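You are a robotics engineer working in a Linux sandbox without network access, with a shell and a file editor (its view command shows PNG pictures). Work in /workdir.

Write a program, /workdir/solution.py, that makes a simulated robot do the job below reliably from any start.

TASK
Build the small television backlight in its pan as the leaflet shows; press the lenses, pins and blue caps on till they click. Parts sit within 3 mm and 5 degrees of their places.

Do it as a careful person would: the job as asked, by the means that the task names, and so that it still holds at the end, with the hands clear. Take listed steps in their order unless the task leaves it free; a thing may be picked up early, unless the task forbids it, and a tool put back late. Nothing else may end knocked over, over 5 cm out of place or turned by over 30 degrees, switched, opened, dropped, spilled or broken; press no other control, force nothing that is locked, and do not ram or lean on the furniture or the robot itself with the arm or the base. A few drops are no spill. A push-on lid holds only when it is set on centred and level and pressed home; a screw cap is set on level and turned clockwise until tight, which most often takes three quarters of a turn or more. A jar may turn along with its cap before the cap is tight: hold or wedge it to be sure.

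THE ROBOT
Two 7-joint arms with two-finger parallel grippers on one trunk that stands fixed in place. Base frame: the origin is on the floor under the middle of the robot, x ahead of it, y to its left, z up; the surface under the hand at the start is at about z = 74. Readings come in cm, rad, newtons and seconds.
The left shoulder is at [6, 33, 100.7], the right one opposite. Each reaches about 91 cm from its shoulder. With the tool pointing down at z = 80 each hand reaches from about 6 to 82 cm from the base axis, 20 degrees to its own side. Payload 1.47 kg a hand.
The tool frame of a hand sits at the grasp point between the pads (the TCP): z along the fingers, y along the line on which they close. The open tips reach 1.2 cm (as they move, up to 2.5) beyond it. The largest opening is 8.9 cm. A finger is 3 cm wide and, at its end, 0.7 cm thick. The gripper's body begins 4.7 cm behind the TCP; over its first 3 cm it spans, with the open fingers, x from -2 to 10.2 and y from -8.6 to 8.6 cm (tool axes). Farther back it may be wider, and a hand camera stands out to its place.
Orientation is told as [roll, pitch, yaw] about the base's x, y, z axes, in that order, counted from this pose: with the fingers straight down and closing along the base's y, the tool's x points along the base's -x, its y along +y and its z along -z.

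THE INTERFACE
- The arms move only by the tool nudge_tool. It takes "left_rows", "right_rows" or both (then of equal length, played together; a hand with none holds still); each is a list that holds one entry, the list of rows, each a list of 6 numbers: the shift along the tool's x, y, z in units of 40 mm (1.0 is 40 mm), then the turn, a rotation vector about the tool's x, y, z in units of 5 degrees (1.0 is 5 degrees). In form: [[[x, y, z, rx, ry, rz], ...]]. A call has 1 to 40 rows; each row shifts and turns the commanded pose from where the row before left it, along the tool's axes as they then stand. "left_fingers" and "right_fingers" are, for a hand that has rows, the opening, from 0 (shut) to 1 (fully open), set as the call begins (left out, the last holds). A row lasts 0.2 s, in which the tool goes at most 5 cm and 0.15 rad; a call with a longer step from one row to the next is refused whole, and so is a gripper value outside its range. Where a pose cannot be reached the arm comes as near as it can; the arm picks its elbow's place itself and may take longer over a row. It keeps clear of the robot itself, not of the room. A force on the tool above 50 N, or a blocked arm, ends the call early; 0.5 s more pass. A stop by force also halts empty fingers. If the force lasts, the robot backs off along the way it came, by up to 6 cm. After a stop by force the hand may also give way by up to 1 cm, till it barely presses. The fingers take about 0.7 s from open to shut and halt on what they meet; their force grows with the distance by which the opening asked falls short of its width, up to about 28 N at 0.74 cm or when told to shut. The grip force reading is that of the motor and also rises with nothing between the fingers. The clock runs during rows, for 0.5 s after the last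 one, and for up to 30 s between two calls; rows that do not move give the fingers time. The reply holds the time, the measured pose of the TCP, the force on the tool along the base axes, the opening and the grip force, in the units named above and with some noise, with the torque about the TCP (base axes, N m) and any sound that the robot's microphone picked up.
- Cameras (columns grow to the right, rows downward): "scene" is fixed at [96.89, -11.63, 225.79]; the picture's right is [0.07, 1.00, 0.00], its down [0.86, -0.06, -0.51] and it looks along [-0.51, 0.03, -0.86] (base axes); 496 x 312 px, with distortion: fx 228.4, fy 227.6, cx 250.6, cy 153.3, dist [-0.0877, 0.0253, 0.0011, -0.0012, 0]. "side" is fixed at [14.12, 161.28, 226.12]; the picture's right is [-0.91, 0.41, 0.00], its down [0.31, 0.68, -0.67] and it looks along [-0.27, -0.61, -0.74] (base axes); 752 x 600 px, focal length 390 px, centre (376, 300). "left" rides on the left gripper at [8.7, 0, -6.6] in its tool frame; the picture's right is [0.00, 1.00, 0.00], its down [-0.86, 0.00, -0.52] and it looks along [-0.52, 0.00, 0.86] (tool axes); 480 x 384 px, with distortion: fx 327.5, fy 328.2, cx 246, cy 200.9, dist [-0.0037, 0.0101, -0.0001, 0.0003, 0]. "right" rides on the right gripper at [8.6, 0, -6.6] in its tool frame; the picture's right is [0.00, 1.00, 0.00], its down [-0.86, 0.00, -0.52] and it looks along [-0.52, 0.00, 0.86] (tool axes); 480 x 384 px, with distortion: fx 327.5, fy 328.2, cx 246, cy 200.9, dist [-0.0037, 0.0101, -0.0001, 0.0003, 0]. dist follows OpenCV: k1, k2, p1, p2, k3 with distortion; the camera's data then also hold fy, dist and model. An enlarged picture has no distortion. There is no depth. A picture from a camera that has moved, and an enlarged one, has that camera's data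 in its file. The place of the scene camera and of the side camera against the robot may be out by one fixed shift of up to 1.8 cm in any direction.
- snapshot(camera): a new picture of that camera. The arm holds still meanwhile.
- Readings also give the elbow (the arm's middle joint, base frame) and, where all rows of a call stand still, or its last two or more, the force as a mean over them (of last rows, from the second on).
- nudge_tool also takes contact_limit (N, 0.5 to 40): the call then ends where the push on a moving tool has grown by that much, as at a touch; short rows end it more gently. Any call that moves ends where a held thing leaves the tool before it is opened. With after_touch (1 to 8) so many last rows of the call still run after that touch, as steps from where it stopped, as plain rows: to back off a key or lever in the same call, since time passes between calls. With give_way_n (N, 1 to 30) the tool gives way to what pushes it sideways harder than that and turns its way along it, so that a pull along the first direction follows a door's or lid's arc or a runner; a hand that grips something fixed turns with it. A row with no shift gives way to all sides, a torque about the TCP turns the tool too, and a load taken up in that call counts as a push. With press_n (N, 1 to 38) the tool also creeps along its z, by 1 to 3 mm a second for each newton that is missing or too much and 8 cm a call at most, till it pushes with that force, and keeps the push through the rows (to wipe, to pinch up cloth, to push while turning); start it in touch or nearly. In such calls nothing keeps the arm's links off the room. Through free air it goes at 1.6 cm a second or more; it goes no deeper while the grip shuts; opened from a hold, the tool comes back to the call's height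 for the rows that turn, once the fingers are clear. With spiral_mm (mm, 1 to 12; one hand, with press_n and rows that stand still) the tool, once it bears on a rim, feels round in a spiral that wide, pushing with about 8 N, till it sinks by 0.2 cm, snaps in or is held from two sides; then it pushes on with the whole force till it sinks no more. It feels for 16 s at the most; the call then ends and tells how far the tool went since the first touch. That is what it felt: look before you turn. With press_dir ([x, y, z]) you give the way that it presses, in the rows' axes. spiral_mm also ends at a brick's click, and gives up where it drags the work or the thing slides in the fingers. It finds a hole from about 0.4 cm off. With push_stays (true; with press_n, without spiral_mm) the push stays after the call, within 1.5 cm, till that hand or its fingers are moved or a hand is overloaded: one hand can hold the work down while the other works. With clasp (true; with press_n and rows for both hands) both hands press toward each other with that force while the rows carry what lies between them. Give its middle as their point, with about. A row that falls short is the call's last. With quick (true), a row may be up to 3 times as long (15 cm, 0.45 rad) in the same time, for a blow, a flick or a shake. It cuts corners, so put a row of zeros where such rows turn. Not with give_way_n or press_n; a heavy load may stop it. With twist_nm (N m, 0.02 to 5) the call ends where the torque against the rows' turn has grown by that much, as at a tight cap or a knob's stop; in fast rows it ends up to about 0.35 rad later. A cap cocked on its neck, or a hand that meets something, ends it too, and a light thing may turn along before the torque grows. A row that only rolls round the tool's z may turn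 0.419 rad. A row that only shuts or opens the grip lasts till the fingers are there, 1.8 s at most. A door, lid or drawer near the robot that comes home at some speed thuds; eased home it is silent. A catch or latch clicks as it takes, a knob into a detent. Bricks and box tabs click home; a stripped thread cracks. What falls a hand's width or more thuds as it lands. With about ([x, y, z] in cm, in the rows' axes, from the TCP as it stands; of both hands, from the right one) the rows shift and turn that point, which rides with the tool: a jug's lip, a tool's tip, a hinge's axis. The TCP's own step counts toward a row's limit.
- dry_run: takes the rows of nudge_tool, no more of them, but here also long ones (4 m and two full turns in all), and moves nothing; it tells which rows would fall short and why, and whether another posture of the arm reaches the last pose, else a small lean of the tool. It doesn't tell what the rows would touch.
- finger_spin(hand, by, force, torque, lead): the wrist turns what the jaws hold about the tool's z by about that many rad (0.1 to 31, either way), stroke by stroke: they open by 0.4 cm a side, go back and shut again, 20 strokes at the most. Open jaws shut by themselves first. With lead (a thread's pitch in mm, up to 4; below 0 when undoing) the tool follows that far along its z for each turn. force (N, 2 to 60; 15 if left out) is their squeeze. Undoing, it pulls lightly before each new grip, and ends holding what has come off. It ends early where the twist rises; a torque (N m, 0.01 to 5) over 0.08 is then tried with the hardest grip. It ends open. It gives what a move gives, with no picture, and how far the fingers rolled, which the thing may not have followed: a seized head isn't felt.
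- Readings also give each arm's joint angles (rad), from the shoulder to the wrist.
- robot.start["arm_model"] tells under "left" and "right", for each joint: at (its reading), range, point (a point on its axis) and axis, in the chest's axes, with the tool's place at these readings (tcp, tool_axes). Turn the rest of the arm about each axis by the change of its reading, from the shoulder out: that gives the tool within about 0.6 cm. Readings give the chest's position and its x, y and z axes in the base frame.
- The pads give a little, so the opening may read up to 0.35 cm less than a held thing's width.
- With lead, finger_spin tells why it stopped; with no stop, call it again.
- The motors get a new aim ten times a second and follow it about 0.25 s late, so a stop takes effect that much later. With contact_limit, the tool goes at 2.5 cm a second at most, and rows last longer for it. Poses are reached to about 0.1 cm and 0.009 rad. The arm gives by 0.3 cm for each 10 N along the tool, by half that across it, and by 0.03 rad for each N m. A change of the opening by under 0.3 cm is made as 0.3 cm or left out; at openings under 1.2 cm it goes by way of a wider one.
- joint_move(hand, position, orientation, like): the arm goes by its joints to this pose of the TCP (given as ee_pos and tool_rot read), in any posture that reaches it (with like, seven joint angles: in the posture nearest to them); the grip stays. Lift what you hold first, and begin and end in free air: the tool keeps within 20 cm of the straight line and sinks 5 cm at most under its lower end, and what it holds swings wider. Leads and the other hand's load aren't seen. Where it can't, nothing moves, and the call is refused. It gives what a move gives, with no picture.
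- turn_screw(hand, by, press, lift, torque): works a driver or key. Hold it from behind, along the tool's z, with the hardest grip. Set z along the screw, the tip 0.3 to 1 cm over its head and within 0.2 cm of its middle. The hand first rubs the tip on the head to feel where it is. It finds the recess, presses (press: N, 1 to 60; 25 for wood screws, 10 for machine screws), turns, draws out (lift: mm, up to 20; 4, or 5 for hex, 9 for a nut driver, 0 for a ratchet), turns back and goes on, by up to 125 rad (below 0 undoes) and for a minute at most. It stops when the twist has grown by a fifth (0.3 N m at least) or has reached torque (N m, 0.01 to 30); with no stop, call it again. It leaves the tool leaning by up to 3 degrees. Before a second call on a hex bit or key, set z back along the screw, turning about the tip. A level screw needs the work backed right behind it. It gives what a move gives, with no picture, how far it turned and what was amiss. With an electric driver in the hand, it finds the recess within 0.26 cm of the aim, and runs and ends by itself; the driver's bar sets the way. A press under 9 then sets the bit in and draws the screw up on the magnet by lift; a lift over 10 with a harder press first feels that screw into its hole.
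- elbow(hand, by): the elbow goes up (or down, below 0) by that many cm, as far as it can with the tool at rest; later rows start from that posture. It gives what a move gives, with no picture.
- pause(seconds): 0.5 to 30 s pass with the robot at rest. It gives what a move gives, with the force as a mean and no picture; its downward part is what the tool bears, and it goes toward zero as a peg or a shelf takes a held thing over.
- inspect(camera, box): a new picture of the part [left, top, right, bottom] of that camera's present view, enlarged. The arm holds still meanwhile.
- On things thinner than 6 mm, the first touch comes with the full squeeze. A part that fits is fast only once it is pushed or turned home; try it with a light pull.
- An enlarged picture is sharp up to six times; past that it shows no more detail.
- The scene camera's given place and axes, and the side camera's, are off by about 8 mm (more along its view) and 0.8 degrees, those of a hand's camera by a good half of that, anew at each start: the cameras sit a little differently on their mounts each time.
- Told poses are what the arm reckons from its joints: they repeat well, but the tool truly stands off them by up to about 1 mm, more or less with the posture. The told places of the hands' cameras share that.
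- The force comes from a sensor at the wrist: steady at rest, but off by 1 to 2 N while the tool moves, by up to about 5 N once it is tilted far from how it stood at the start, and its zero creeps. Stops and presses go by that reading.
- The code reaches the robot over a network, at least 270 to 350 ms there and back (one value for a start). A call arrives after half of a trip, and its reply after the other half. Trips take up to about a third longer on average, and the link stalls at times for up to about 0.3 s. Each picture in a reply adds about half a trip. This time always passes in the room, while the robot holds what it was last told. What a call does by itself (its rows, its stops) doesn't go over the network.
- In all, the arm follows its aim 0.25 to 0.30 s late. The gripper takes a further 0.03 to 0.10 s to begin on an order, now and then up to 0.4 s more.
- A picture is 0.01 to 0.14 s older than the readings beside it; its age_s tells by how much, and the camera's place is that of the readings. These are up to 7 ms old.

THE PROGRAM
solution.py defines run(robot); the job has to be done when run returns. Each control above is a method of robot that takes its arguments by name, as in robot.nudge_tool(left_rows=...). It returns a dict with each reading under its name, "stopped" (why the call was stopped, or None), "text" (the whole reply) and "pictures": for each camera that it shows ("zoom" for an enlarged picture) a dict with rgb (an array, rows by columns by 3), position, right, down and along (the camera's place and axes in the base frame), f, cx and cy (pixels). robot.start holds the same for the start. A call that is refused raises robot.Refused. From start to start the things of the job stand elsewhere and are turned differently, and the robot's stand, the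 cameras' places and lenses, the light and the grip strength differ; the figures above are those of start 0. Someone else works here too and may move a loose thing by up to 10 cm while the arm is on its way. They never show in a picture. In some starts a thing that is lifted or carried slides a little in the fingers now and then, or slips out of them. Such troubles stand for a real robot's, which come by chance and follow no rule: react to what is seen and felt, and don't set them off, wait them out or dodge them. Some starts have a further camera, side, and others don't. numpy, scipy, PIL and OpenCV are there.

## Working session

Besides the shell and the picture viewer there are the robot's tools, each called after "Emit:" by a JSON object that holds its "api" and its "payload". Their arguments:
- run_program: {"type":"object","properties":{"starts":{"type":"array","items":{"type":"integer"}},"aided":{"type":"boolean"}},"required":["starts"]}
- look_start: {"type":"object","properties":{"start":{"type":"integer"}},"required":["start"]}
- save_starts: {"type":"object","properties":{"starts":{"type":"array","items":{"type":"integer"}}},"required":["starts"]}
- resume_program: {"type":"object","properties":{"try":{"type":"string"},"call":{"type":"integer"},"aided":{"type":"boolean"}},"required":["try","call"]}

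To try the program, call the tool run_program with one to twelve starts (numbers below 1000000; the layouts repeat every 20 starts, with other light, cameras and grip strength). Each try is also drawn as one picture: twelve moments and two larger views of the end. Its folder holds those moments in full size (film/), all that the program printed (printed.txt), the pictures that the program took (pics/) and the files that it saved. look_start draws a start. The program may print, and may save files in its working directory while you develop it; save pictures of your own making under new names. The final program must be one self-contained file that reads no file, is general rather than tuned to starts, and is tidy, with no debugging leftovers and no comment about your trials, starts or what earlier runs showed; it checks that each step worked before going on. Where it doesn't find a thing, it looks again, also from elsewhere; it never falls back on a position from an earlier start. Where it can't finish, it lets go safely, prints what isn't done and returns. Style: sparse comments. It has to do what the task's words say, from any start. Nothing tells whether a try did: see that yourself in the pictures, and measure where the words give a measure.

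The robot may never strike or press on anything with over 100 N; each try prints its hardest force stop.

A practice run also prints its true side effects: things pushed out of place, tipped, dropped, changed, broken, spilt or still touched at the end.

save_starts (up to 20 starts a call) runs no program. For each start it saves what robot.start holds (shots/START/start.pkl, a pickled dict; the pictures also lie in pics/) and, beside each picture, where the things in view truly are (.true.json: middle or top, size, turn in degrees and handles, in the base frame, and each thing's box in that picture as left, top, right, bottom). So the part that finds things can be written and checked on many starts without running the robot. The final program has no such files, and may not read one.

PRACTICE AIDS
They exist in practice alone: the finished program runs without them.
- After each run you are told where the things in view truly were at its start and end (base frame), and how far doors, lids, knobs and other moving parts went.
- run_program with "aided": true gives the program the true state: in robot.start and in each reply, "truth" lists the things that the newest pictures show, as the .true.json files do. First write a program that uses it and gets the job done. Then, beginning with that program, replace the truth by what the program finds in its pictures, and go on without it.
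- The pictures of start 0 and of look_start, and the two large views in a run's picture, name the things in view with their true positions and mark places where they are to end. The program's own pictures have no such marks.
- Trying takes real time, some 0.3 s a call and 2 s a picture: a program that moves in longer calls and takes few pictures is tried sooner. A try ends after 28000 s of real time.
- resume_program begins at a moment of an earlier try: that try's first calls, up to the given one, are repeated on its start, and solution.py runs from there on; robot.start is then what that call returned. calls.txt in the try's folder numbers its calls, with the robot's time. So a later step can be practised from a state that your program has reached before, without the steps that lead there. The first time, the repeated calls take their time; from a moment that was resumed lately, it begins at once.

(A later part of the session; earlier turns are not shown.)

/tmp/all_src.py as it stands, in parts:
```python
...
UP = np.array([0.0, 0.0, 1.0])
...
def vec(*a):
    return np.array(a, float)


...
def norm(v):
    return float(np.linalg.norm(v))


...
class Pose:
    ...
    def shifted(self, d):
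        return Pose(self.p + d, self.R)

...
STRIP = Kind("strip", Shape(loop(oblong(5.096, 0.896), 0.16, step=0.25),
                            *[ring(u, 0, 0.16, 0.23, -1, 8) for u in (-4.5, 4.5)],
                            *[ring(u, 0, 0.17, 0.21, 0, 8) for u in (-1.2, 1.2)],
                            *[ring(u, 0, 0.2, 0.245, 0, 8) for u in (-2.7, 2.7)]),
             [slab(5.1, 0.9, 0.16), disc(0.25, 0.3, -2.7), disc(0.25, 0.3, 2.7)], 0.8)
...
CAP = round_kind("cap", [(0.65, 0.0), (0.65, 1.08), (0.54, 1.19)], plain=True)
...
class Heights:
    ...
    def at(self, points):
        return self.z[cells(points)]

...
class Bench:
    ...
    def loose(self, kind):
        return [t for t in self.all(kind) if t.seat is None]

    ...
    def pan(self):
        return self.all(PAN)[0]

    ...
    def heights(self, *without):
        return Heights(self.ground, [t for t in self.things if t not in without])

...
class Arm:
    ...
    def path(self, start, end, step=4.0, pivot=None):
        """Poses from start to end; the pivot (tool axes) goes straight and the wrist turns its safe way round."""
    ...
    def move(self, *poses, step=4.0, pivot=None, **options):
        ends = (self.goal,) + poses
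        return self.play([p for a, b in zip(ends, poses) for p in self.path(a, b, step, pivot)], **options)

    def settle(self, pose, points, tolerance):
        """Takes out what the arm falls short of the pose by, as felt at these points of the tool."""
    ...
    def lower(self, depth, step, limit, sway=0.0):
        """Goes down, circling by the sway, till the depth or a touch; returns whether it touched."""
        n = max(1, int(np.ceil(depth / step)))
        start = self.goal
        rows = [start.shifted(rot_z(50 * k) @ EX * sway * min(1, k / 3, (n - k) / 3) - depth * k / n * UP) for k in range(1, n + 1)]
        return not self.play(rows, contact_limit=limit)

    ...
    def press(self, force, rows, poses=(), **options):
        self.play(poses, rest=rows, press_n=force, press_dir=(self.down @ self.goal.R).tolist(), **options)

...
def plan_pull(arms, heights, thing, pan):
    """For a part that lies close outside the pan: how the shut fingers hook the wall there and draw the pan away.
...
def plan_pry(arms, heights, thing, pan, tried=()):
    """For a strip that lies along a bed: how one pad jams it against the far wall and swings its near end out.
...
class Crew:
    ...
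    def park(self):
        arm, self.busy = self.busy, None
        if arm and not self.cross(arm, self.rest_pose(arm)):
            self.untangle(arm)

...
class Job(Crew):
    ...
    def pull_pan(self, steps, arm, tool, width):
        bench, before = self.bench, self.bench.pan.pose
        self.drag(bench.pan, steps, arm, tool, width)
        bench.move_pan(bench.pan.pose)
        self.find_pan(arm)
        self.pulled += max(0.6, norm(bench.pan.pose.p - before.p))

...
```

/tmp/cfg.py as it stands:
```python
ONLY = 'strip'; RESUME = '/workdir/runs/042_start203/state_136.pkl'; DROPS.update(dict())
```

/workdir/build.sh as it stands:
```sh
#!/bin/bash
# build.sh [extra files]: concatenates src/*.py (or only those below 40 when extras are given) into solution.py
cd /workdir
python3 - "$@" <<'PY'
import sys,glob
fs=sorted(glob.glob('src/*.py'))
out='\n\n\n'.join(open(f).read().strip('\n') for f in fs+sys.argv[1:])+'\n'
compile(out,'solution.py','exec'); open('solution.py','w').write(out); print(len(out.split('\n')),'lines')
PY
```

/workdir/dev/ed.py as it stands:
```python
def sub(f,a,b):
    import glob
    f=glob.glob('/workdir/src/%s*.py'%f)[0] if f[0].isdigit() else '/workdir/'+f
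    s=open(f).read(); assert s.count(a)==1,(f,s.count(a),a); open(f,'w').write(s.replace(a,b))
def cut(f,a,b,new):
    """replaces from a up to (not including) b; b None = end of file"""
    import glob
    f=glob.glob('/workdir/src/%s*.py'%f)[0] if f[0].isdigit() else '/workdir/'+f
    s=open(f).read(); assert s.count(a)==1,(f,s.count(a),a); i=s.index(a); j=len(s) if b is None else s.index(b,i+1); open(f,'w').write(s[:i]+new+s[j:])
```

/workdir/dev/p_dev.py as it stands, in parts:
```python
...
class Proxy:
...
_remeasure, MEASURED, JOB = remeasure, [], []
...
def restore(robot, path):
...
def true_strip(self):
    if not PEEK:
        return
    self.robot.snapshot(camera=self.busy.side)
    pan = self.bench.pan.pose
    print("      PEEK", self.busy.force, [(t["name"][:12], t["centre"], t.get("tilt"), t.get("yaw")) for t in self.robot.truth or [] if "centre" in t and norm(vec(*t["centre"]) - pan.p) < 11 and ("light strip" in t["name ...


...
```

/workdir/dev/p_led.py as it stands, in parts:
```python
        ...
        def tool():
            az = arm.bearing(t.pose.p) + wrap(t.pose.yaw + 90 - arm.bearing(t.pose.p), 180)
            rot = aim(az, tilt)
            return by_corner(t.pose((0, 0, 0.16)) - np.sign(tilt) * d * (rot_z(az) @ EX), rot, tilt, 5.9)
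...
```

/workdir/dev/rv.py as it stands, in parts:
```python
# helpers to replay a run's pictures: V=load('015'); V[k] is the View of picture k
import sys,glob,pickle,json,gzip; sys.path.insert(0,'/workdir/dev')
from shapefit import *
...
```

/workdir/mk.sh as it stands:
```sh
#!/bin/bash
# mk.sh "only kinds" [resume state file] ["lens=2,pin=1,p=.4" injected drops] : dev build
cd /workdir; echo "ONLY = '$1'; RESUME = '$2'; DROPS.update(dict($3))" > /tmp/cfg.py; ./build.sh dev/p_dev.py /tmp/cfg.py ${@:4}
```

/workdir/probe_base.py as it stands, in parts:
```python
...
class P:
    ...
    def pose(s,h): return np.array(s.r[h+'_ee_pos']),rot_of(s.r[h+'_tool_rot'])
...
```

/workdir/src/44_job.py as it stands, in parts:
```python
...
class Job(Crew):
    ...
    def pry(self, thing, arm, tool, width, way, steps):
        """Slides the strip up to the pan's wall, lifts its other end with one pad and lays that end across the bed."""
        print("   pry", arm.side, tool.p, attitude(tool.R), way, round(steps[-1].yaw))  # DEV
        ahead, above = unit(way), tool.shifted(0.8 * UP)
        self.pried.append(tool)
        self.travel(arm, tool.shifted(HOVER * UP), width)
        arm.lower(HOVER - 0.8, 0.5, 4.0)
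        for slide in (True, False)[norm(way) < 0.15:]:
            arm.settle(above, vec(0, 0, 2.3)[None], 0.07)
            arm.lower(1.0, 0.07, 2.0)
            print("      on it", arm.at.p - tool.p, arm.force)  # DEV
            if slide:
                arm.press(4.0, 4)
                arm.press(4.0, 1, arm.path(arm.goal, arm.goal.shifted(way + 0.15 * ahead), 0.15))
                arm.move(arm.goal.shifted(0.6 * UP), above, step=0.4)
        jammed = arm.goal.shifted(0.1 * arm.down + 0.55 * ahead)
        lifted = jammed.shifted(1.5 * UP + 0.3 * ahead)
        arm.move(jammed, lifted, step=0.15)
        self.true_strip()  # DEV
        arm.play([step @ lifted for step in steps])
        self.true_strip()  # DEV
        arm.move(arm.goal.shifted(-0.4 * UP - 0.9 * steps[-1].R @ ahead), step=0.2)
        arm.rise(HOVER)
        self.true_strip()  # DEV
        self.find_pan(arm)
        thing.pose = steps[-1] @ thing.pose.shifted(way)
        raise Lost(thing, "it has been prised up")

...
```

```bash
cd /workdir && cat src/30_hand.py
```

```text
OPEN = 8.9


def tip_at(width):
    """How far the fingertips stand beyond the TCP at this opening."""
    return -2.85 + np.sqrt(5.4 ** 2 - (width / 2 - 0.95) ** 2)


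def hand_boxes(width):
    """The hand as boxes (low corner, high corner) in tool axes, the two finger plates first."""
    h, tip = width / 2, tip_at(width)
    halves = [((-1.5, h, tip - 4.0), (1.5, h + 0.76, tip)),
              ((-1.0, h, tip - 4.5), (1.0, h + 1.3, tip - 1.1)),
              ((-1.6, h, tip - 5.5), (1.6, h + 2.4, tip - 3.2)),
              ((-1.8, h, -5.5), (1.8, 5.5 + 0.35 * width, tip - 5.2))]
    boxes = [box for a, b in halves for box in ((a, b), ((a[0], -b[1], a[2]), (b[0], -a[1], b[2])))]
    boxes += [((-2.2, -6.0, -8.0), (2.2, 6.0, -4.7)), ((2.2, -4.6, -10.0), (10.4, 4.6, -4.7)),
              ((-4.0, -5.5, -24.0), (4.0, 5.5, -8.0))]
    return [(np.array(a, float), np.array(b, float)) for a, b in boxes]


@functools.lru_cache(None)
def hand_points(shut, wide):
    """Points on the hand while it closes from wide to shut: those near the fingertips, and the others."""
    boxes = hand_boxes(wide)
    tip = (tip_at(shut) + tip_at(wide)) / 2
    near = np.vstack([box_points(vec(-1.5, shut / 2 + 0.13, tip - 2.5), vec(1.5, wide / 2 + 0.76, tip), 0.22),
                      box_points(boxes[2][0] + (0, 0.76, 1.4), boxes[2][1], 0.3),
                      box_points(vec(-0.4, wide / 2 + 0.76, tip - 1.1), vec(0.4, wide / 2 + 1.2, tip - 0.75), 0.3)])
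    return np.vstack([near, near * vec(1, -1, 1)]), np.vstack([box_points(a, b, 1.1) for a, b in boxes[4:]])


def open_fingers():
    h, tip = 4.44, 1.27
    one = np.vstack([line((1.5, h + 0.753, tip - 1.7), (1.5, h + 0.753, tip - 0.4), -1, step=0.16),
                     line((1.4, h + 0.62, tip - 0.12), (1.4, h + 0.28, tip - 0.12), -1, step=0.06),
                     line((0.9, h + 0.046, tip - 0.12), (-0.9, h + 0.046, tip - 0.12), -1, step=0.18),
                     line((-1.45, h - 0.007, tip - 0.7), (-1.45, h - 0.007, tip - 2.8), -1, step=0.2)])
    return Shape(one, one * vec(1, -1, 1, 1, -1, 1, -1, 1, 1, 1))


def attitude(rot):
    """The (az, tilt, roll) that aim turns into these axes."""
    az, tilt, roll = Rotation.from_matrix(rot @ np.diag([1.0, -1.0, -1.0])).as_euler("ZYX", degrees=True)
    return vec(az, -tilt, roll)


class Setback(Exception):
    """A step didn't work; the part is taken up afresh."""


class Cramped(Setback):
    """The fingers can't get at the part as it lies."""


class Lost(Setback):
    """The part has to be looked for."""

    def __init__(self, thing, why):
        super().__init__(why)
        self.thing = thing


class Arm:
    def __init__(self, robot, side):
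        self.robot, self.side = robot, side
        self.sign = 1 if side == "left" else -1
        self.shoulder = vec(*robot.start["chest position"]) + robot.start["arm_model"][side]["point"][0]
        self.clicked = self.dropped = False
        self.read(robot.start)
        self.goal = self.at
        self.asked = OPEN
        self.lens = View(robot.start["pictures"][side])
        self.mount = self.at.inv() @ self.lens.told
        self.fix, self.calibrated = Pose(), False
        self.load = self.hold = self.grasp = self.origin = None
        self.unreached = []

    def read(self, reply):
        value = lambda name: np.array(reply[f"{self.side}_{name}"], float)
        rot = Rotation.from_euler("xyz", value("tool_rot")).as_matrix() @ np.diag([-1.0, 1.0, -1.0])
        self.at = Pose(value("ee_pos"), rot)
        self.width, self.force, self.joints = float(value("grip_width")), value("force"), value("joint angles")
        self.reply = reply
        self.dropped |= "left the tool" in (reply.get("stopped") or "")
        self.clicked |= any(row.startswith("heard") and ("snap" in row or "click" in row) for row in reply["text"].splitlines())

    @property
    def eye(self):
        return self.mount @ self.fix

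    def bearing(self, p):
        return heading(p - self.shoulder)

    def posture(self, p, rot):
        """For many tool poses, with the elbow up: the reach to spare, the wrist's place, its bend and its twist."""
        z, dot = rot[:, :, 2], lambda a, b: np.sum(a * b, axis=1, keepdims=True)
        hub = p - 24.68 * z
        fore = unit(hub - self.shoulder)
        for k in range(3):
            ahead = unit(fore - dot(fore, z) * z)
            d = hub - 7.6 * ahead - self.shoulder
            span = np.sqrt(dot(d, d))
            slack = 64.89 - span[:, 0] if k == 0 else slack
            along = np.clip((span ** 2 + 29.76 ** 2 - 35.12 ** 2) / (2 * span), -29.76, 29.76)
            fore = unit(d - along * d / span - np.sqrt(29.76 ** 2 - along ** 2) * unit(UP - d * d[:, 2:] / span ** 2))
        bend = np.degrees(np.arccos(np.clip(dot(fore, z)[:, 0], -1, 1)))
        twist = np.degrees(np.arctan2(dot(ahead, rot[:, :, 1]), dot(ahead, rot[:, :, 0]))[:, 0])
        return slack, self.shoulder + d, bend, twist

    def strain(self, p, rot, spare=0.8):
        """How awkward each of these tool poses is; infinite where the arm can't take it with this reach to spare."""
        slack, _, bend, twist = self.posture(p, rot)
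        cost = (twist / 110) ** 4 + 0.4 * np.maximum(4 - slack, 0) + 0.08 * np.maximum(22 - bend, 0)
        for pose in self.unreached:
            cost += 8 * np.exp(-np.linalg.norm(p - pose.p, axis=1) / 25 - np.linalg.norm(rot - pose.R, axis=(1, 2)) ** 2)
        return np.where((slack > spare) & (np.abs(twist) < 145), cost, np.inf)

    def clearance(self, heights, tool, shut, wide):
        """By how much the hand stands clear above everything at this pose."""
        near, far = hand_points(round(shut, 1), round(wide, 1))
        gap = heights.gap(tool(near))
        if gap < -2.5:
            return gap
        _, wrists, bend, _ = self.posture(tool.p[None], tool.R[None])
        if bend[0] < 35:
            wrists = np.vstack([wrists, tool((-7.6, 0, -24.68))])
        wrist = np.vstack(wrists[:, None] + disc(5.0, -5.5)[::151])
        return min(gap, heights.gap(tool(far), True) - 0.3, heights.gap(wrist, True) - 1.0)

    def play(self, poses, width=None, rest=0, **options):
        """Runs the tool through the poses, one a row; returns whether it got to the end."""
        if width is not None:
            self.asked = width
            options[f"{self.side}_fingers"] = float(np.clip(width / OPEN, 0, 1))
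        poses = list(poses) + [poses[-1] if poses else self.goal] * rest
        for k in range(0, len(poses), 40):
            part = poses[k:k + 40]
            steps = [a.inv() @ b for a, b in zip([self.goal] + part, part)]
            rows = [np.r_[step.p / 4, np.degrees(rotvec_of(step.R)) / 5].tolist() for step in steps]
            self.read(self.robot.nudge_tool(**{f"{self.side}_rows": [rows]}, **options))
            self.goal = part[-1]
            if self.reply["stopped"] or "press_n" in options or "out of reach" in self.reply["text"]:
                self.goal = self.at
                return False
        if norm(self.at.p - self.goal.p) > 0.3 and norm(self.force) < 3.5:
            self.goal = self.at
        return True

    def path(self, start, end, step=4.0, pivot=None):
        """Poses from start to end; the pivot (tool axes) goes straight and the wrist turns its safe way round."""
        pivot = vec(0, 0, 2.5) if pivot is None else pivot
        a, b = attitude(start.R), attitude(end.R)
        for angles, pose in ((a, start), (b, end)):
            bearing = self.bearing(pose.p)
            angles[0] = bearing + wrap(angles[0] - bearing)
        p, q = start(pivot), end(pivot)
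        n = int(max(1, np.ceil(norm(q - p) / step), np.ceil(np.abs(b - a).sum() / 7.5)))
        rots = [(t, aim(*(a + t * (b - a)))) for t in np.arange(1, n + 1) / n]
        return [Pose(p + t * (q - p) - rot @ pivot, rot) for t, rot in rots]

    def move(self, *poses, step=4.0, pivot=None, **options):
        ends = (self.goal,) + poses
        return self.play([p for a, b in zip(ends, poses) for p in self.path(a, b, step, pivot)], **options)

    def settle(self, pose, points, tolerance):
        """Takes out what the arm falls short of the pose by, as felt at these points of the tool."""
        point = points.mean(0)
        for gain in (0.9, 0.7, 0.5, 0.5):
            miss, twist = pose(point) - self.at(point), rotvec_of(pose.R @ self.at.R.T)
            misses = np.abs(pose(points) - self.at(points)).max(0)
            if norm(miss) > 1.0 or norm(misses[:2]) < tolerance and misses[2] < 0.15:
                break
            rot = turn(gain * twist) @ self.goal.R
            self.play([Pose(self.goal(point) + gain * miss - rot @ point, rot)])

    def lower(self, depth, step, limit, sway=0.0):
        """Goes down, circling by the sway, till the depth or a touch; returns whether it touched."""
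        n = max(1, int(np.ceil(depth / step)))
        start = self.goal
        rows = [start.shifted(rot_z(50 * k) @ EX * sway * min(1, k / 3, (n - k) / 3) - depth * k / n * UP) for k in range(1, n + 1)]
        return not self.play(rows, contact_limit=limit)

    @property
    def down(self):
        """The way to push for an upright force; its slant makes up for the one at which the arm gives."""
        return unit(-UP - 0.36 * unit(flat(self.at.p - self.shoulder)))

    def press(self, force, rows, poses=(), **options):
        self.play(poses, rest=rows, press_n=force, press_dir=(self.down @ self.goal.R).tolist(), **options)

    def circle(self, radius):
        """Circles ever wider under a light push, so that a peg and its hole find each other."""
        start = self.goal
        self.press(2.5, 2, [start.shifted(rot_z(60 * k) @ EX * radius * min(1, k / 14, (24 - k) / 3)) for k in range(1, 25)])

    def click(self):
        self.press(30, 5)
        print("      pressed", self.force, self.at.p)  # DEV
        self.press(1.5, 4)

    def rise(self, height, step=1.0):
        self.move(self.goal.shifted(height * UP), step=step)

    def grip(self, width):
        self.play([], width=width, rest=3 + int(abs(width - self.width) / 2.5))

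    def take(self, thing, grasp):
        self.load, self.hold, self.grasp = thing, self.at.inv() @ thing.pose, grasp
        self.origin, self.held_width, self.dropped = self.at, self.width, False

    def release(self, spare):
        self.load = None
        self.grip(self.width + spare)

    def check_load(self):
        if self.load and self.load.kind is STRIP and not self.dropped and 0.08 < self.width < 0.5 < self.grasp.width:
            self.hold = self.at.inv() @ stood_up(self.at @ self.hold, self.at)
            self.held_width = self.grasp.width = self.width
        if self.load and (self.dropped or self.width < min(self.held_width, self.grasp.width) - 0.45):
            thing, self.load = self.load, None
            thing.pose = self.at @ self.hold
            raise Lost(thing, "it slipped out of the fingers")

    def is_at(self, pose):
        return norm(self.at.p - pose.p) < 0.7 and norm(rotvec_of(self.at.R @ pose.R.T)) < 0.05

    def unwind(self, pose):
        """Goes to the pose by the joints, with the elbow up and the wrist untwisted."""
        bearing = self.bearing(pose.p)
        twist = wrap(attitude(pose.R)[0] - bearing)
        like = [-self.sign * np.radians(bearing), 0.2, 0.0, 2.0, 0.0, 0.8, self.sign * np.radians(twist)]
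        rpy = Rotation.from_matrix(pose.R @ np.diag([-1.0, 1.0, -1.0])).as_euler("xyz")
        self.read(self.robot.joint_move(hand=self.side, position=pose.p.tolist(), orientation=rpy.tolist(),
                                        like=[float(v) for v in like]))
        self.goal = self.at

    def picture(self, points=None, margin=0.0):
        """A new view, enlarged about the points if there are any."""
        if points is None:
            pic = self.robot.snapshot(camera=self.side)["pictures"][self.side]
        else:
            lens = self.lens
            q = (self.at @ self.eye).inv()(np.reshape(points, (-1, 3)))
            uv, pad = lens.pixels(q), margin * lens.f[0] / max(q[:, 2].min(), 5)
            size = lens.size * np.clip(np.max((np.ptp(uv, axis=0) + 2 * pad) / lens.size), 1 / 6, 1)
            low = np.clip((uv.min(0) + uv.max(0) - size) / 2, 0, lens.size - size)
            box = [int(round(v)) for v in (*low, *(low + size))]
            pic = self.robot.inspect(camera=self.side, box=box)["pictures"]["zoom"]
        view = View(pic, self.fix)
        view.tool = view.told @ self.mount.inv()
        self.mask(view)
        return view

    def mask(self, view):
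        view.hidden[:] = 0
        for low, high in hand_boxes(self.width)[:8]:
            view.cover((view.pose @ self.eye.inv())(box_points(low - 0.02, high + 0.02, 9.0)))

    def calibrate(self, views):
        """Finds how the camera truly sits from the outline of the open fingers in these views."""
        fingers = open_fingers()
        for view in views:
            view.hidden[:] = 0
        scene = lambda x: [(v, (self.mount @ Pose().stepped(x)).inv(), fingers) for v in views[:4]]
        x, traces = align(scene, [0.35, 0.35, 0.7, 0.008, 0.008, 0.008], (1.8, 0.4, 0.15, 0.1), 3000)
        score = support(traces)[0]
        if score > 0.55:
            self.fix, self.calibrated = Pose().stepped(x), True
        for view in views:
            view.pose = view.told @ self.fix
            self.mask(view)

    def facing(self, point, az, tilt, distance, low=0.0):
        """The tool pose from which the camera sees the point at this distance, low degrees under its middle."""
        rot = aim(az, tilt)
        ray = self.eye.R @ vec(0, np.sin(np.radians(low)), np.cos(np.radians(low)))
        return Pose(point - rot @ (self.eye.p + distance * ray), rot)
```

```bash
cd /workdir && cat > /tmp/e1.py <<'E'
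import sys; sys.path.insert(0,'/workdir/dev')
from ed import *
cut('44','''        for slide in (True, False)[norm(way) < 0.15:]:''','''        lifted = jammed''','''        for back in (0.0, 0.12, 0.25):
            arm.settle(above.shifted(-back * ahead), vec(0, 0, 2.3)[None], 0.07)
            arm.lower(1.0, 0.07, 2.0)
            print("      on it", arm.at.p - tool.p, arm.force)  # DEV
            on_strip = arm.at.p[2] - tool.p[2] > 0.16 or not back and norm(way) > 0.15
            if not on_strip or back > 0.2:
                break
            arm.press(4.0, 4)
            arm.press(4.0, 1, arm.path(arm.goal, arm.goal.shifted((0.3 if back else norm(way) + 0.25) * ahead), 0.15))
            arm.move(arm.goal.shifted(0.6 * UP), above.shifted(-(back + 0.12) * ahead), step=0.4)
        jammed = arm.goal.shifted(0.1 * arm.down + (0.55 + back) * ahead)
''')
E
python3 /tmp/e1.py && sed -n 146,176p src/44_job.py; grep -n "cap\|pull" runs/042*start208/printed.txt | tail -30; grep -n " 24 \|^24\b" runs/042*start208/calls.txt | head -3; grep -n "^136\b\| 136 " runs/042*start203/calls.txt | head -3; cat dev/t_203.py
```

```text
    def pry(self, thing, arm, tool, width, way, steps):
        """Slides the strip up to the pan's wall, lifts its other end with one pad and lays that end across the bed."""
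        print("   pry", arm.side, tool.p, attitude(tool.R), way, round(steps[-1].yaw))  # DEV
        ahead, above = unit(way), tool.shifted(0.8 * UP)
        self.pried.append(tool)
        self.travel(arm, tool.shifted(HOVER * UP), width)
        arm.lower(HOVER - 0.8, 0.5, 4.0)
        for back in (0.0, 0.12, 0.25):
            arm.settle(above.shifted(-back * ahead), vec(0, 0, 2.3)[None], 0.07)
            arm.lower(1.0, 0.07, 2.0)
            print("      on it", arm.at.p - tool.p, arm.force)  # DEV
            on_strip = arm.at.p[2] - tool.p[2] > 0.16 or not back and norm(way) > 0.15
            if not on_strip or back > 0.2:
                break
            arm.press(4.0, 4)
            arm.press(4.0, 1, arm.path(arm.goal, arm.goal.shifted((0.3 if back else norm(way) + 0.25) * ahead), 0.15))
            arm.move(arm.goal.shifted(0.6 * UP), above.shifted(-(back + 0.12) * ahead), step=0.4)
        jammed = arm.goal.shifted(0.1 * arm.down + (0.55 + back) * ahead)
        lifted = jammed.shifted(1.5 * UP + 0.3 * ahead)
        arm.move(jammed, lifted, step=0.15)
        self.true_strip()  # DEV
        arm.play([step @ lifted for step in steps])
        self.true_strip()  # DEV
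        arm.move(arm.goal.shifted(-0.4 * UP - 0.9 * steps[-1].R @ ahead), step=0.2)
        arm.rise(HOVER)
        self.true_strip()  # DEV
        self.find_pan(arm)
        thing.pose = steps[-1] @ thing.pose.shifted(way)
        raise Lost(thing, "it has been prised up")

    def clear_rim(self):
447:cap: there is no room for the fingers
538:   pick cap left fit 2.2 [57.8 -9.9 77.2] [-49.  25.   0.]
555:   pick cap right fit 2.9 [52.6 -9.5 77.1] [-29.  25.   0.]
574:   pick cap right fit 3.2 [70.3  8.3 77.2] [ 1. 25.  0.]
591:cap: there is no room for the fingers
596:cap: there is no room for the fingers
601:cap: there is no room for the fingers
606:cap: there is no room for the fingers
611:cap: there is no room for the fingers
616:cap: there is no room for the fingers
621:cap: there is no room for the fingers
626:cap: there is no room for the fingers
631:cap: there is no room for the fingers
636:cap: there is no room for the fingers
641:cap: there is no room for the fingers
646:cap: there is no room for the fingers
651:cap: there is no room for the fingers
656:cap: there is no room for the fingers
661:cap: there is no room for the fingers
666:cap: there is no room for the fingers
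671:cap: there is no room for the fingers
676:cap: there is no room for the fingers
681:cap: there is no room for the fingers
686:cap: there is no room for the fingers
691:cap: there is no room for the fingers
696:cap: there is no room for the fingers
701:cap: there is no room for the fingers
706:cap: there is no room for the fingers
711:cap: there is no room for the fingers
716:                                                                                                                                                                                                                                                                                                                                                                                                                                                                                                                                                                                                                                                                                                                                                                                                                                                                                                                                                                                                                                                                                                                                                                                                                                                                                                                                                                                                                                                                                                                                                                                                                                                                                                                                                                                                                                                                                                                                                                                                                                                                                                  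                                                                                                                                                                                                                                                                                                                                                                                                                                                                                                                                                                                                      END {'cap': 1}
24:24 45.9 s snapshot
136:136 272.1 s inspect
from st import *
J=job_at('042_start203',136); b=J.bench
t=min(b.loose(STRIP),key=lambda t:norm(t.pose.p-b.pan.pose.p)); pan=b.pan.pose
H=b.heights(t); tried=[]
for k in range(4):
    t0=time.time(); arm,tool,width,way,steps=plan_pry(J.arms,H,t,pan,tried); tried.append(tool)
    P=tool(box_points(*hand_boxes(width)[0],.05)); Q=tool(box_points(*hand_boxes(width)[1],.05)); P=np.vstack([P,Q])
    print(arm.side,tool.p,attitude(tool.R).round(),way,round(steps[-1].yaw),pan.inv()(P[P[:,2].argmin()]),'%.1fs'%(time.time()-t0))
for n in (24,632,809):
    J=job_at('042_start208',n); b=J.bench; c=max(b.loose(CAP),key=lambda t:t.pose.p[0]); print(b.pan.pose.p,c.pose.p,desc(c,J.plan(c,[])))
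    P=plan_pull(J.arms,b.heights(),c,b.pan.pose); print(P and (P[0][-1].p,P[1].side,P[2].p,attitude(P[2].R)))
    if n==632:
        t=b.loose(DIFFUSER)[0]; print(desc(t,J.plan(t,J.free_seats(DIFFUSER))))
    b.move_pan(P[0][-2]@b.pan.pose); print(desc(c,J.plan(c,J.free_seats(CAP))))
```

```bash
cd /workdir && cat > /tmp/two.py <<'E'
PEEK = True
_run = run
def run(robot):
    global RESUME, ONLY
    if robot.start["time"] > 200:
        RESUME = "/workdir/runs/042_start203/state_136.pkl"
        robot = Proxy(robot); job = restore(robot, RESUME); JOB.append(job); b = job.bench
        for _ in range(3):
            t = min(b.loose(STRIP), key=lambda t: norm(t.pose.p - b.pan.pose.p))
            pry = plan_pry(job.arms, b.heights(t), t, b.pan.pose, job.pried)
            if not pry: break
            try:
                job.pry(t, *pry)
            except Lost:
                pass
            tr = [x for x in robot.truth if "light strip" in x["name"] and norm(vec(*x["centre"]) - b.pan.pose.p) < 9]
            print(tr)
            break
        job.park()
    else:
        RESUME = "/workdir/runs/042_start208/state_24.pkl"
        robot = Proxy(robot); job = restore(robot, RESUME); JOB.append(job); b = job.bench
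        c = max(b.loose(CAP), key=lambda t: t.pose.p[0])
        print(b.pan.pose.p, c.pose.p)
        job.pull_pan(*plan_pull(job.arms, b.heights(), c, b.pan.pose))
        print("pan now", b.pan.pose.p, b.pan.pose.yaw, job.pulled)
        job.park()
E
ls -d runs/042*208* runs/042*203*; ./mk.sh "" "" "" /tmp/two.py
```

```text
runs/042_start203
runs/042_start208
2813 lines
```

Emit:
{"api": "resume_program", "payload": {"try": "042_start208", "call": 24, "aided": true}}

```text
start 208: the program ran to its end; ended at 76 s after 13 calls; force stops 0; side effects: none; picture: runs/044_start208/film.png
truly, at the start (base frame, cm): small backlight pan middle [74.8, -23.0, 76.3], turned -89.0 degrees; short light strip middle [63.1, -17.3, 75.4], turned 171.0 degrees; short light strip middle [67.0, -53.2, 74.7], turned -45.0 degrees; short light strip middle [65.4, -56.6, 74.6], turned 81.0 degrees; small white reflector middle [80.4, 0.7, 74.9], turned -97.0 degrees; small diffuser middle [83.7, -53.1, 76.1], turned -84.0 degrees; black panel frame middle [64.2, -53.4, 74.4], turned -84.0 degrees; round lens middle [58.6, 14.5, 75.8], turned -90.0 degrees; round lens middle [58.6, 10.5, 75.8], turned -90.0 degrees; round lens middle [58.6, 6.5, 75.8], turned -90.0 degrees; round lens middle [63.6, 14.5, 75.8], turned -90.0 degrees; round lens middle [63.6, 10.5, 75.8], turned -90.0 degrees; round lens middle [63.6, 6.5, 75.8], turned -90.0 degrees; support pin middle [75.6, 18.7, 74.5], turned -178.0 degrees; support pin middle [70.5, 12.0, 74.5], turned -78.0 degrees; blue push cap middle [52.5, -9.4, 74.6], turned 132.0 degrees
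truly, at the end (base frame, cm): small backlight pan middle [72.9, -23.3, 76.3], turned -85.0 degrees; short light strip middle [63.1, -17.3, 75.4], turned 171.0 degrees; short light strip middle [67.0, -53.2, 74.7], turned -45.0 degrees; short light strip middle [65.4, -56.6, 74.6], turned 81.0 degrees; small white reflector middle [80.4, 0.7, 74.9], turned -97.0 degrees; small diffuser middle [83.7, -53.1, 76.1], turned -84.0 degrees; black panel frame middle [64.2, -53.4, 74.4], turned -84.0 degrees; round lens middle [58.6, 14.5, 75.8], turned -90.0 degrees; round lens middle [58.6, 10.5, 75.8], turned -90.0 degrees; round lens middle [58.6, 6.5, 75.8], turned -90.0 degrees; round lens middle [63.6, 14.5, 75.8], turned -90.0 degrees; round lens middle [63.6, 10.5, 75.8], turned -90.0 degrees; round lens middle [63.6, 6.5, 75.8], turned -90.0 degrees; support pin middle [75.6, 18.7, 74.5], turned -178.0 degrees; support pin middle [70.5, 12.0, 74.5], turned -78.0 degrees; blue push cap middle [52.5, -9.4, 74.6], turned 132.0 degrees
[ 74.71 -23.    74.06] [ 84.51 -15.79  74.03]
   drag pan right [ 83.54 -19.98  78.66] [ 9.64 20.    0.  ] [ 72.02 -23.03  76.42] 0
      on it [-0.05 -0.   -0.26] [-0.1 -0.1  0. ]
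         (pic 1 call 34)
         (pic 2 call 36)
      pan found 0.90 [ 0.83 -0.22 -0.05] 94.90206163742185
pan now [ 72.84 -23.26  74.  ] 94.90206163742185 1.8889200305637286
```

Emit:
{"api": "resume_program", "payload": {"try": "042_start203", "call": 136, "aided": true}}

```text
start 203: the program ran to its end; ended at 328 s after 30 calls; force stops 0; side effects: none; picture: runs/045_start203/film.png
truly, at the start (base frame, cm): small backlight pan middle [71.7, -7.8, 76.3], turned -90.0 degrees; short light strip middle [53.6, -8.9, 75.6], turned -109.0 degrees; short light strip middle [57.8, -36.1, 74.2], turned -6.0 degrees; short light strip middle [60.2, -29.3, 74.2], turned -127.0 degrees; small white reflector middle [69.8, 17.1, 74.9], turned -98.0 degrees; small diffuser middle [80.7, -38.1, 76.1], turned -74.0 degrees; black panel frame middle [56.0, -38.0, 74.6], turned 98.0 degrees; round lens middle [53.6, 29.5, 75.8], turned -90.0 degrees; round lens middle [53.6, 25.5, 75.8], turned -90.0 degrees; round lens middle [53.6, 21.5, 75.8], turned -90.0 degrees; round lens middle [58.6, 29.5, 75.8], turned -90.0 degrees; round lens middle [58.6, 25.5, 75.8], turned -90.0 degrees; round lens middle [58.6, 21.5, 75.8], turned -90.0 degrees; support pin middle [48.6, 36.6, 73.5], turned 146.0 degrees; support pin middle [50.1, 13.8, 74.8], turned 131.0 degrees; blue push cap middle [64.7, 30.8, 74.6], turned 180.0 degrees
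truly, at the end (base frame, cm): small backlight pan middle [71.5, -7.7, 76.3], turned -90.0 degrees; short light strip middle [71.6, -14.1, 74.9], turned -90.0 degrees; short light strip middle [70.8, -6.9, 74.8], turned -100.0 degrees; small white reflector middle [69.8, 17.1, 74.9], turned -98.0 degrees; small diffuser middle [80.7, -38.1, 76.1], turned -74.0 degrees; black panel frame middle [56.0, -38.0, 74.6], turned 98.0 degrees; support pin middle [48.6, 36.6, 73.5], turned 146.0 degrees; blue push cap middle [82.8, -7.1, 74.6], turned 177.0 degrees; silver tuner middle [56.6, -58.1, 74.8], turned -90.0 degrees; black loudspeaker middle [65.6, -57.5, 74.9], turned -92.0 degrees; white tray middle [64.6, 62.5, 75.2], turned -90.0 degrees; white spares box right front ear middle [56.0, -74.1, 74.1], turned to -0.0 degrees (shut 90.0, open 0.0); white spares box inner wall middle [67.1, -68.7, 74.1], turned to 0.0 degrees (shut 90.0, open 0.0); white spares box wall top middle [67.1, -71.4, 74.1], turned to -0.0 degrees (shut 90.0, open 0.0); orange lens pack middle [74.6, -57.5, 75.0], turned -95.0 degrees; white spares box front wall middle [67.1, -74.2, 74.1], turned to -0.0 degrees (shut 90.0, open 0.0)
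truly, parts that move: white spares box right front ear turns from 90 (shut) to 0 (open) degrees: -0 at the start, -0 to -0 on the way, -0 at the end; white spares box inner wall turns from 90 (shut) to 0 (open) degrees: 0 at the start, 0 to 0 on the way, 0 at the end; white spares box wall top turns from 90 (shut) to 0 (open) degrees: -0 at the start, -0 to -0 on the way, -0 at the end; white spares box front wall turns from 90 (shut) to 0 (open) degrees: -0 at the start, -0 to -0 on the way, -0 at the end
   pry right [73.37 -5.4  77.09] [88.07 21.96  3.77] [-0.94  0.01  0.  ] -26
      on it [ 0.01 -0.    0.23] [-1.2 -0.6  1.6]
      on it [ 0.14 -0.    0.68] [-2.9 -0.8  0.9]
      on it [ 0.27 -0.05  0.6 ] [-2.  -0.6 -0.5]
         (pic 1 call 156)
      PEEK [-0.6 -0.8  0.2] [('small backli', [71.8, -7.7, 76.3], 0, -90.0), ('short light ', [71.8, -14.1, 74.9], 0, -90.0), ('short light ', [71.0, -6.3, 76.4], 1, -88.0)]
         (pic 2 call 158)
      PEEK [-0.7 -0.5  0.2] [('small backli', [71.5, -7.7, 76.3], 0, -90.0), ('short light ', [71.6, -14.1, 74.9], 0, -90.0), ('short light ', [70.8, -6.9, 74.8], 9, -100.0)]
         (pic 3 call 161)
      PEEK [-0.5 -0.5  0.4] [('small backli', [71.5, -7.7, 76.3], 0, -90.0), ('short light ', [71.6, -14.1, 74.9], 0, -90.0), ('short light ', [70.8, -6.9, 74.8], 9, -100.0)]
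         (pic 4 call 163)
         (pic 5 call 165)
      pan found 0.82 [-0.13  0.1   0.04] 90.03705139256975
[{'name': 'short light strip', 'centre': [71.6, -14.1, 74.9], 'size': [1.8, 10.2, 0.3], 'yaw': -90.0, 'tilt': 0, 'foot_top_z': [74.7, 75.0]}, {'name': 'short light strip', 'centre': [70.8, -6.9, 74.8], 'size': [1.8, 10.2, 0.3], 'yaw': -100.0, 'tilt': 9, 'foot_top_z': [74.4, 75.3]}]
```

```bash
cd /workdir && cat > /tmp/e1.py <<'E'
import sys; sys.path.insert(0,'/workdir/dev')
from ed import *
cut('44','''        for back in (0.0, 0.12, 0.25):''','''        lifted = jammed''','''        for touch in range(4):
            arm.settle(above, vec(0, 0, 2.3)[None], 0.07)
            arm.lower(1.0, 0.07, 2.0)
            print("      on it", arm.at.p - tool.p, arm.force)  # DEV
            height = arm.at.p[2] - tool.p[2]
            if height < 0.16 and (touch or norm(way) < 0.15) or touch == 3:
                break
            on_wall = height > 0.42
            if not on_wall:
                arm.press(4.0, 4)
                arm.press(4.0, 1, arm.path(arm.goal, arm.goal.shifted((0.6 if touch else norm(way) + 0.25) * ahead), 0.15))
            above = above.shifted((0.12 if on_wall else -0.1 * bool(touch)) * ahead)
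            arm.move(arm.goal.shifted(0.6 * UP), above, step=0.4)
        jammed = arm.goal.shifted(0.1 * arm.down + 0.6 * ahead)
''')
E
python3 /tmp/e1.py;  ./mk.sh "" "" "" /tmp/two.py
```

```text
2816 lines
```

Emit:
{"api": "resume_program", "payload": {"try": "042_start203", "call": 136, "aided": true}}

```text
start 203: the program ran to its end; ended at 330 s after 28 calls; force stops 0; side effects: none; picture: runs/046_start203/film.png
truly, at the start (base frame, cm): small backlight pan middle [71.7, -7.8, 76.3], turned -90.0 degrees; short light strip middle [53.6, -8.9, 75.6], turned -109.0 degrees; short light strip middle [57.8, -36.1, 74.2], turned -6.0 degrees; short light strip middle [60.2, -29.3, 74.2], turned -127.0 degrees; small white reflector middle [69.8, 17.1, 74.9], turned -98.0 degrees; small diffuser middle [80.7, -38.1, 76.1], turned -74.0 degrees; black panel frame middle [56.0, -38.0, 74.6], turned 98.0 degrees; round lens middle [53.6, 29.5, 75.8], turned -90.0 degrees; round lens middle [53.6, 25.5, 75.8], turned -90.0 degrees; round lens middle [53.6, 21.5, 75.8], turned -90.0 degrees; round lens middle [58.6, 29.5, 75.8], turned -90.0 degrees; round lens middle [58.6, 25.5, 75.8], turned -90.0 degrees; round lens middle [58.6, 21.5, 75.8], turned -90.0 degrees; support pin middle [48.6, 36.6, 73.5], turned 146.0 degrees; support pin middle [50.1, 13.8, 74.8], turned 131.0 degrees; blue push cap middle [64.7, 30.8, 74.6], turned 180.0 degrees
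truly, at the end (base frame, cm): small backlight pan middle [71.6, -7.7, 76.3], turned -90.0 degrees; short light strip middle [71.7, -14.1, 74.9], turned -90.0 degrees; short light strip middle [71.4, -6.1, 74.6], turned -89.0 degrees; small white reflector middle [69.8, 17.1, 74.9], turned -98.0 degrees; small diffuser middle [80.7, -38.1, 76.1], turned -74.0 degrees; black panel frame middle [56.0, -38.0, 74.6], turned 98.0 degrees; support pin middle [48.6, 36.6, 73.5], turned 146.0 degrees; blue push cap middle [82.8, -7.1, 74.6], turned 177.0 degrees; silver tuner middle [56.6, -58.1, 74.8], turned -90.0 degrees; black loudspeaker middle [65.6, -57.5, 74.9], turned -92.0 degrees; white tray middle [64.6, 62.5, 75.2], turned -90.0 degrees; white spares box inner wall middle [67.1, -68.7, 74.1], turned to 0.0 degrees (shut 90.0, open 0.0); white spares box right front ear middle [56.0, -74.1, 74.1], turned to -0.0 degrees (shut 90.0, open 0.0); white spares box wall top middle [67.1, -71.4, 74.1], turned to -0.0 degrees (shut 90.0, open 0.0); orange lens pack middle [74.6, -57.5, 75.0], turned -95.0 degrees; white spares box front wall middle [67.1, -74.2, 74.1], turned to -0.0 degrees (shut 90.0, open 0.0)
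truly, parts that move: white spares box inner wall turns from 90 (shut) to 0 (open) degrees: 0 at the start, 0 to 0 on the way, 0 at the end; white spares box right front ear turns from 90 (shut) to 0 (open) degrees: -0 at the start, -0 to -0 on the way, -0 at the end; white spares box wall top turns from 90 (shut) to 0 (open) degrees: -0 at the start, -0 to -0 on the way, -0 at the end; white spares box front wall turns from 90 (shut) to 0 (open) degrees: -0 at the start, -0 to -0 on the way, -0 at the end
   pry right [73.37 -5.4  77.09] [88.07 21.96  3.77] [-0.94  0.01  0.  ] -26
      on it [-0.    0.01  0.21] [-0.7 -0.4  1. ]
      on it [-0.03  0.12  0.19] [-0.8 -1.   0.6]
      on it [0.1  0.02 0.6 ] [-0.9 -0.7  0.1]
      on it [-0.   -0.    0.22] [ 0.  -0.2  1.3]
         (pic 1 call 154)
      PEEK [-0.6 -0.6  0.4] [('small backli', [71.6, -7.7, 76.3], 0, -90.0), ('short light ', [71.7, -14.1, 74.9], 0, -90.0), ('short light ', [71.4, -6.1, 74.6], 0, -89.0)]
         (pic 2 call 156)
      PEEK [-0.2 -0.6  0.2] [('small backli', [71.6, -7.7, 76.3], 0, -90.0), ('short light ', [71.7, -14.1, 74.9], 0, -90.0), ('short light ', [71.4, -6.1, 74.6], 0, -89.0)]
         (pic 3 call 159)
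      PEEK [-0.3 -0.8  0.3] [('small backli', [71.6, -7.7, 76.3], 0, -90.0), ('short light ', [71.7, -14.1, 74.9], 0, -90.0), ('short light ', [71.4, -6.1, 74.6], 0, -89.0)]
         (pic 4 call 161)
         (pic 5 call 163)
      pan found 0.85 [-0.06  0.07  0.04] 90.28695101302063
[{'name': 'short light strip', 'centre': [71.7, -14.1, 74.9], 'size': [1.8, 10.2, 0.3], 'yaw': -90.0, 'tilt': 0, 'foot_top_z': [74.7, 75.0]}, {'name': 'short light strip', 'centre': [71.4, -6.1, 74.6], 'size': [1.8, 10.2, 0.3], 'yaw': -89.0, 'tilt': 0, 'foot_top_z': [74.4, 74.7]}]
```

```bash
cd /workdir && cat > /tmp/e1.py <<'E'
import sys; sys.path.insert(0,'/workdir/dev')
from ed import *
sub('44','''                arm.press(4.0, 4)
                arm.press(4.0, 1, arm.path(arm.goal, arm.goal.shifted((0.6 if touch else norm(way) + 0.25) * ahead), 0.15))
''','''                arm.press(8.0, 4)
                print("      pressed", arm.at.p - tool.p, arm.force)  # DEV
                arm.press(8.0, 1, arm.path(arm.goal, arm.goal.shifted((0.6 if touch else norm(way) + 0.25) * ahead), 0.09))
                print("      slid", arm.at.p - tool.p, arm.force)  # DEV
                self.true_strip()  # DEV
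''')
sub('44','''arm.move(arm.goal.shifted(0.6 * UP), above, step=0.4)''','''arm.move(arm.goal.shifted(0.7 * UP), above, step=0.4)''')
E
python3 /tmp/e1.py;  ./mk.sh "" "" "" /tmp/two.py
```

```text
2819 lines
```

Emit:
{"api": "resume_program", "payload": {"try": "042_start203", "call": 136, "aided": true}}

```text
start 203: the program ran to its end; ended at 335 s after 33 calls; force stops 0; side effects: none; picture: runs/047_start203/film.png
truly, at the start (base frame, cm): small backlight pan middle [71.7, -7.8, 76.3], turned -90.0 degrees; short light strip middle [53.6, -8.9, 75.6], turned -109.0 degrees; short light strip middle [57.8, -36.1, 74.2], turned -6.0 degrees; short light strip middle [60.2, -29.3, 74.2], turned -127.0 degrees; small white reflector middle [69.8, 17.1, 74.9], turned -98.0 degrees; small diffuser middle [80.7, -38.1, 76.1], turned -74.0 degrees; black panel frame middle [56.0, -38.0, 74.6], turned 98.0 degrees; round lens middle [53.6, 29.5, 75.8], turned -90.0 degrees; round lens middle [53.6, 25.5, 75.8], turned -90.0 degrees; round lens middle [53.6, 21.5, 75.8], turned -90.0 degrees; round lens middle [58.6, 29.5, 75.8], turned -90.0 degrees; round lens middle [58.6, 25.5, 75.8], turned -90.0 degrees; round lens middle [58.6, 21.5, 75.8], turned -90.0 degrees; support pin middle [48.6, 36.6, 73.5], turned 146.0 degrees; support pin middle [50.1, 13.8, 74.8], turned 131.0 degrees; blue push cap middle [64.7, 30.8, 74.6], turned 180.0 degrees
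truly, at the end (base frame, cm): small backlight pan middle [71.1, -7.7, 76.3], turned -89.0 degrees; short light strip middle [71.3, -14.1, 74.9], turned -89.0 degrees; short light strip middle [70.2, -6.2, 74.6], turned -89.0 degrees; small white reflector middle [69.8, 17.1, 74.9], turned -98.0 degrees; small diffuser middle [80.7, -38.1, 76.1], turned -74.0 degrees; black panel frame middle [56.0, -38.0, 74.6], turned 98.0 degrees; support pin middle [48.6, 36.6, 73.5], turned 146.0 degrees; blue push cap middle [82.8, -7.1, 74.6], turned 177.0 degrees; silver tuner middle [56.6, -58.1, 74.8], turned -90.0 degrees; black loudspeaker middle [65.6, -57.5, 74.9], turned -92.0 degrees; white tray middle [64.6, 62.5, 75.2], turned -90.0 degrees; white spares box right front ear middle [56.0, -74.1, 74.1], turned to -0.0 degrees (shut 90.0, open 0.0); white spares box inner wall middle [67.1, -68.7, 74.1], turned to 0.0 degrees (shut 90.0, open 0.0); white spares box wall top middle [67.1, -71.4, 74.1], turned to -0.0 degrees (shut 90.0, open 0.0); orange lens pack middle [74.6, -57.5, 75.0], turned -95.0 degrees; white spares box front wall middle [67.1, -74.2, 74.1], turned to -0.0 degrees (shut 90.0, open 0.0)
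truly, parts that move: white spares box right front ear turns from 90 (shut) to 0 (open) degrees: -0 at the start, -0 to -0 on the way, -0 at the end; white spares box inner wall turns from 90 (shut) to 0 (open) degrees: 0 at the start, 0 to 0 on the way, 0 at the end; white spares box wall top turns from 90 (shut) to 0 (open) degrees: -0 at the start, -0 to -0 on the way, -0 at the end; white spares box front wall turns from 90 (shut) to 0 (open) degrees: -0 at the start, -0 to -0 on the way, -0 at the end
   pry right [73.37 -5.4  77.09] [88.07 21.96  3.77] [-0.94  0.01  0.  ] -26
      on it [ 0.02 -0.    0.24] [-0.5 -0.5  0.9]
      pressed [-0.   -0.04  0.12] [0.3 0.1 7. ]
      slid [-1.17 -0.14  0.16] [ 3.3 -0.2  6.1]
         (pic 1 call 143)
      PEEK [ 3.3 -0.2  6.1] [('small backli', [71.7, -7.7, 76.3], 0, -90.0), ('short light ', [71.7, -14.1, 74.9], 0, -90.0), ('short light ', [71.0, -6.2, 74.6], 0, -90.0)]
      on it [ 0.09 -0.05  0.25] [-0.1 -0.7  1.2]
      pressed [ 0.01 -0.05  0.16] [ 0.7 -0.1  7.1]
      slid [-0.49 -0.16  0.16] [ 3.  -0.2  6.4]
         (pic 2 call 149)
      PEEK [ 3.  -0.2  6.4] [('small backli', [71.7, -7.7, 76.3], 0, -90.0), ('short light ', [71.7, -14.1, 74.9], 0, -90.0), ('short light ', [70.8, -6.2, 74.6], 0, -90.0)]
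      on it [ 0.11 -0.01  0.7 ] [-1.1 -0.6 -0.2]
      on it [-0.05 -0.05  0.12] [-0.7 -0.5  0.5]
         (pic 3 call 158)
      PEEK [-0.8 -0.5  0.3] [('small backli', [71.1, -7.7, 76.3], 0, -89.0), ('short light ', [71.3, -14.1, 74.9], 0, -89.0), ('short light ', [70.2, -6.2, 74.6], 0, -89.0)]
         (pic 4 call 160)
      PEEK [-0.3 -0.6  0.6] [('small backli', [71.1, -7.7, 76.3], 0, -89.0), ('short light ', [71.3, -14.1, 74.9], 0, -89.0), ('short light ', [70.2, -6.2, 74.6], 0, -89.0)]
         (pic 5 call 163)
      PEEK [-0.5 -0.8  0.3] [('small backli', [71.1, -7.7, 76.3], 0, -89.0), ('short light ', [71.3, -14.1, 74.9], 0, -89.0), ('short light ', [70.2, -6.2, 74.6], 0, -89.0)]
         (pic 6 call 165)
         (pic 7 call 167)
      pan found 0.85 [-0.58  0.07  0.04] 91.36604081758561
[{'name': 'short light strip', 'centre': [71.3, -14.1, 74.9], 'size': [1.8, 10.2, 0.3], 'yaw': -89.0, 'tilt': 0, 'foot_top_z': [74.7, 75.0]}, {'name': 'short light strip', 'centre': [70.2, -6.2, 74.6], 'size': [1.8, 10.2, 0.3], 'yaw': -89.0, 'tilt': 0, 'foot_top_z': [74.4, 74.7]}]
```

```bash
cd /workdir && cat > /tmp/e1.py <<'E'
import sys; sys.path.insert(0,'/workdir/dev')
from ed import *
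sub('44','''(0.6 if touch else norm(way) + 0.25) * ahead), 0.09))''','''(0.8 if touch else norm(way) + 0.55) * ahead), 0.09))''')
sub('44','''arm.goal.shifted(0.1 * arm.down + 0.6 * ahead)''','''arm.goal.shifted(0.15 * arm.down + 0.6 * ahead)''')
sub('44','''(0.12 if on_wall else -0.1 * bool(touch)) * ahead)''','''(0.1 if on_wall else -0.07 * (touch > 1)) * ahead)''')
E
python3 /tmp/e1.py; ./tidy.sh; rm -rf /tmp/src_048; cp -r src /tmp/src_048; cp solution.py /tmp/sol_048.py; grep -n "print(" solution.py; grep -n "#" solution.py | head -30
```

```text
2569 solution.py
unused ['_', '__call__', '__matmul__', 'run']
undefined ['Rotation', 'copy', 'cv2', 'functools', 'itertools', 'np', 'setback', 'trouble']
put_back {'thing'}
longest 161
1891:            print(f"the {arm.side} arm keeps its posture")
2191:            print(f"{thing.kind.name}: {setback}")
2567:            print(f"stopped: {trouble}")
2569:    print("Not fitted: " + ", ".join(undone) if undone else "The backlight is built.")
179:# An edge sample is a row: point, tangent, side (1 where brighter on the left, seen from above;
180:# -1 where darker; 0 where either) and the way it has to face to be seen.
1420:# For each round kind: the stretches (from, to, radius) by which it can be gripped, the best first, and the
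1421:# height that the pads must stay above when it goes in.
1424:# The leans at which it rests, each with the leans from which it settles there.
1427:# The tilt at which the tool sets down a part that it turns.
1513:# For each kind: its seats in the pan, how far above its seat it first meets anything, how far above it may
1514:# be let go, and how far the fingers open to let go.
```

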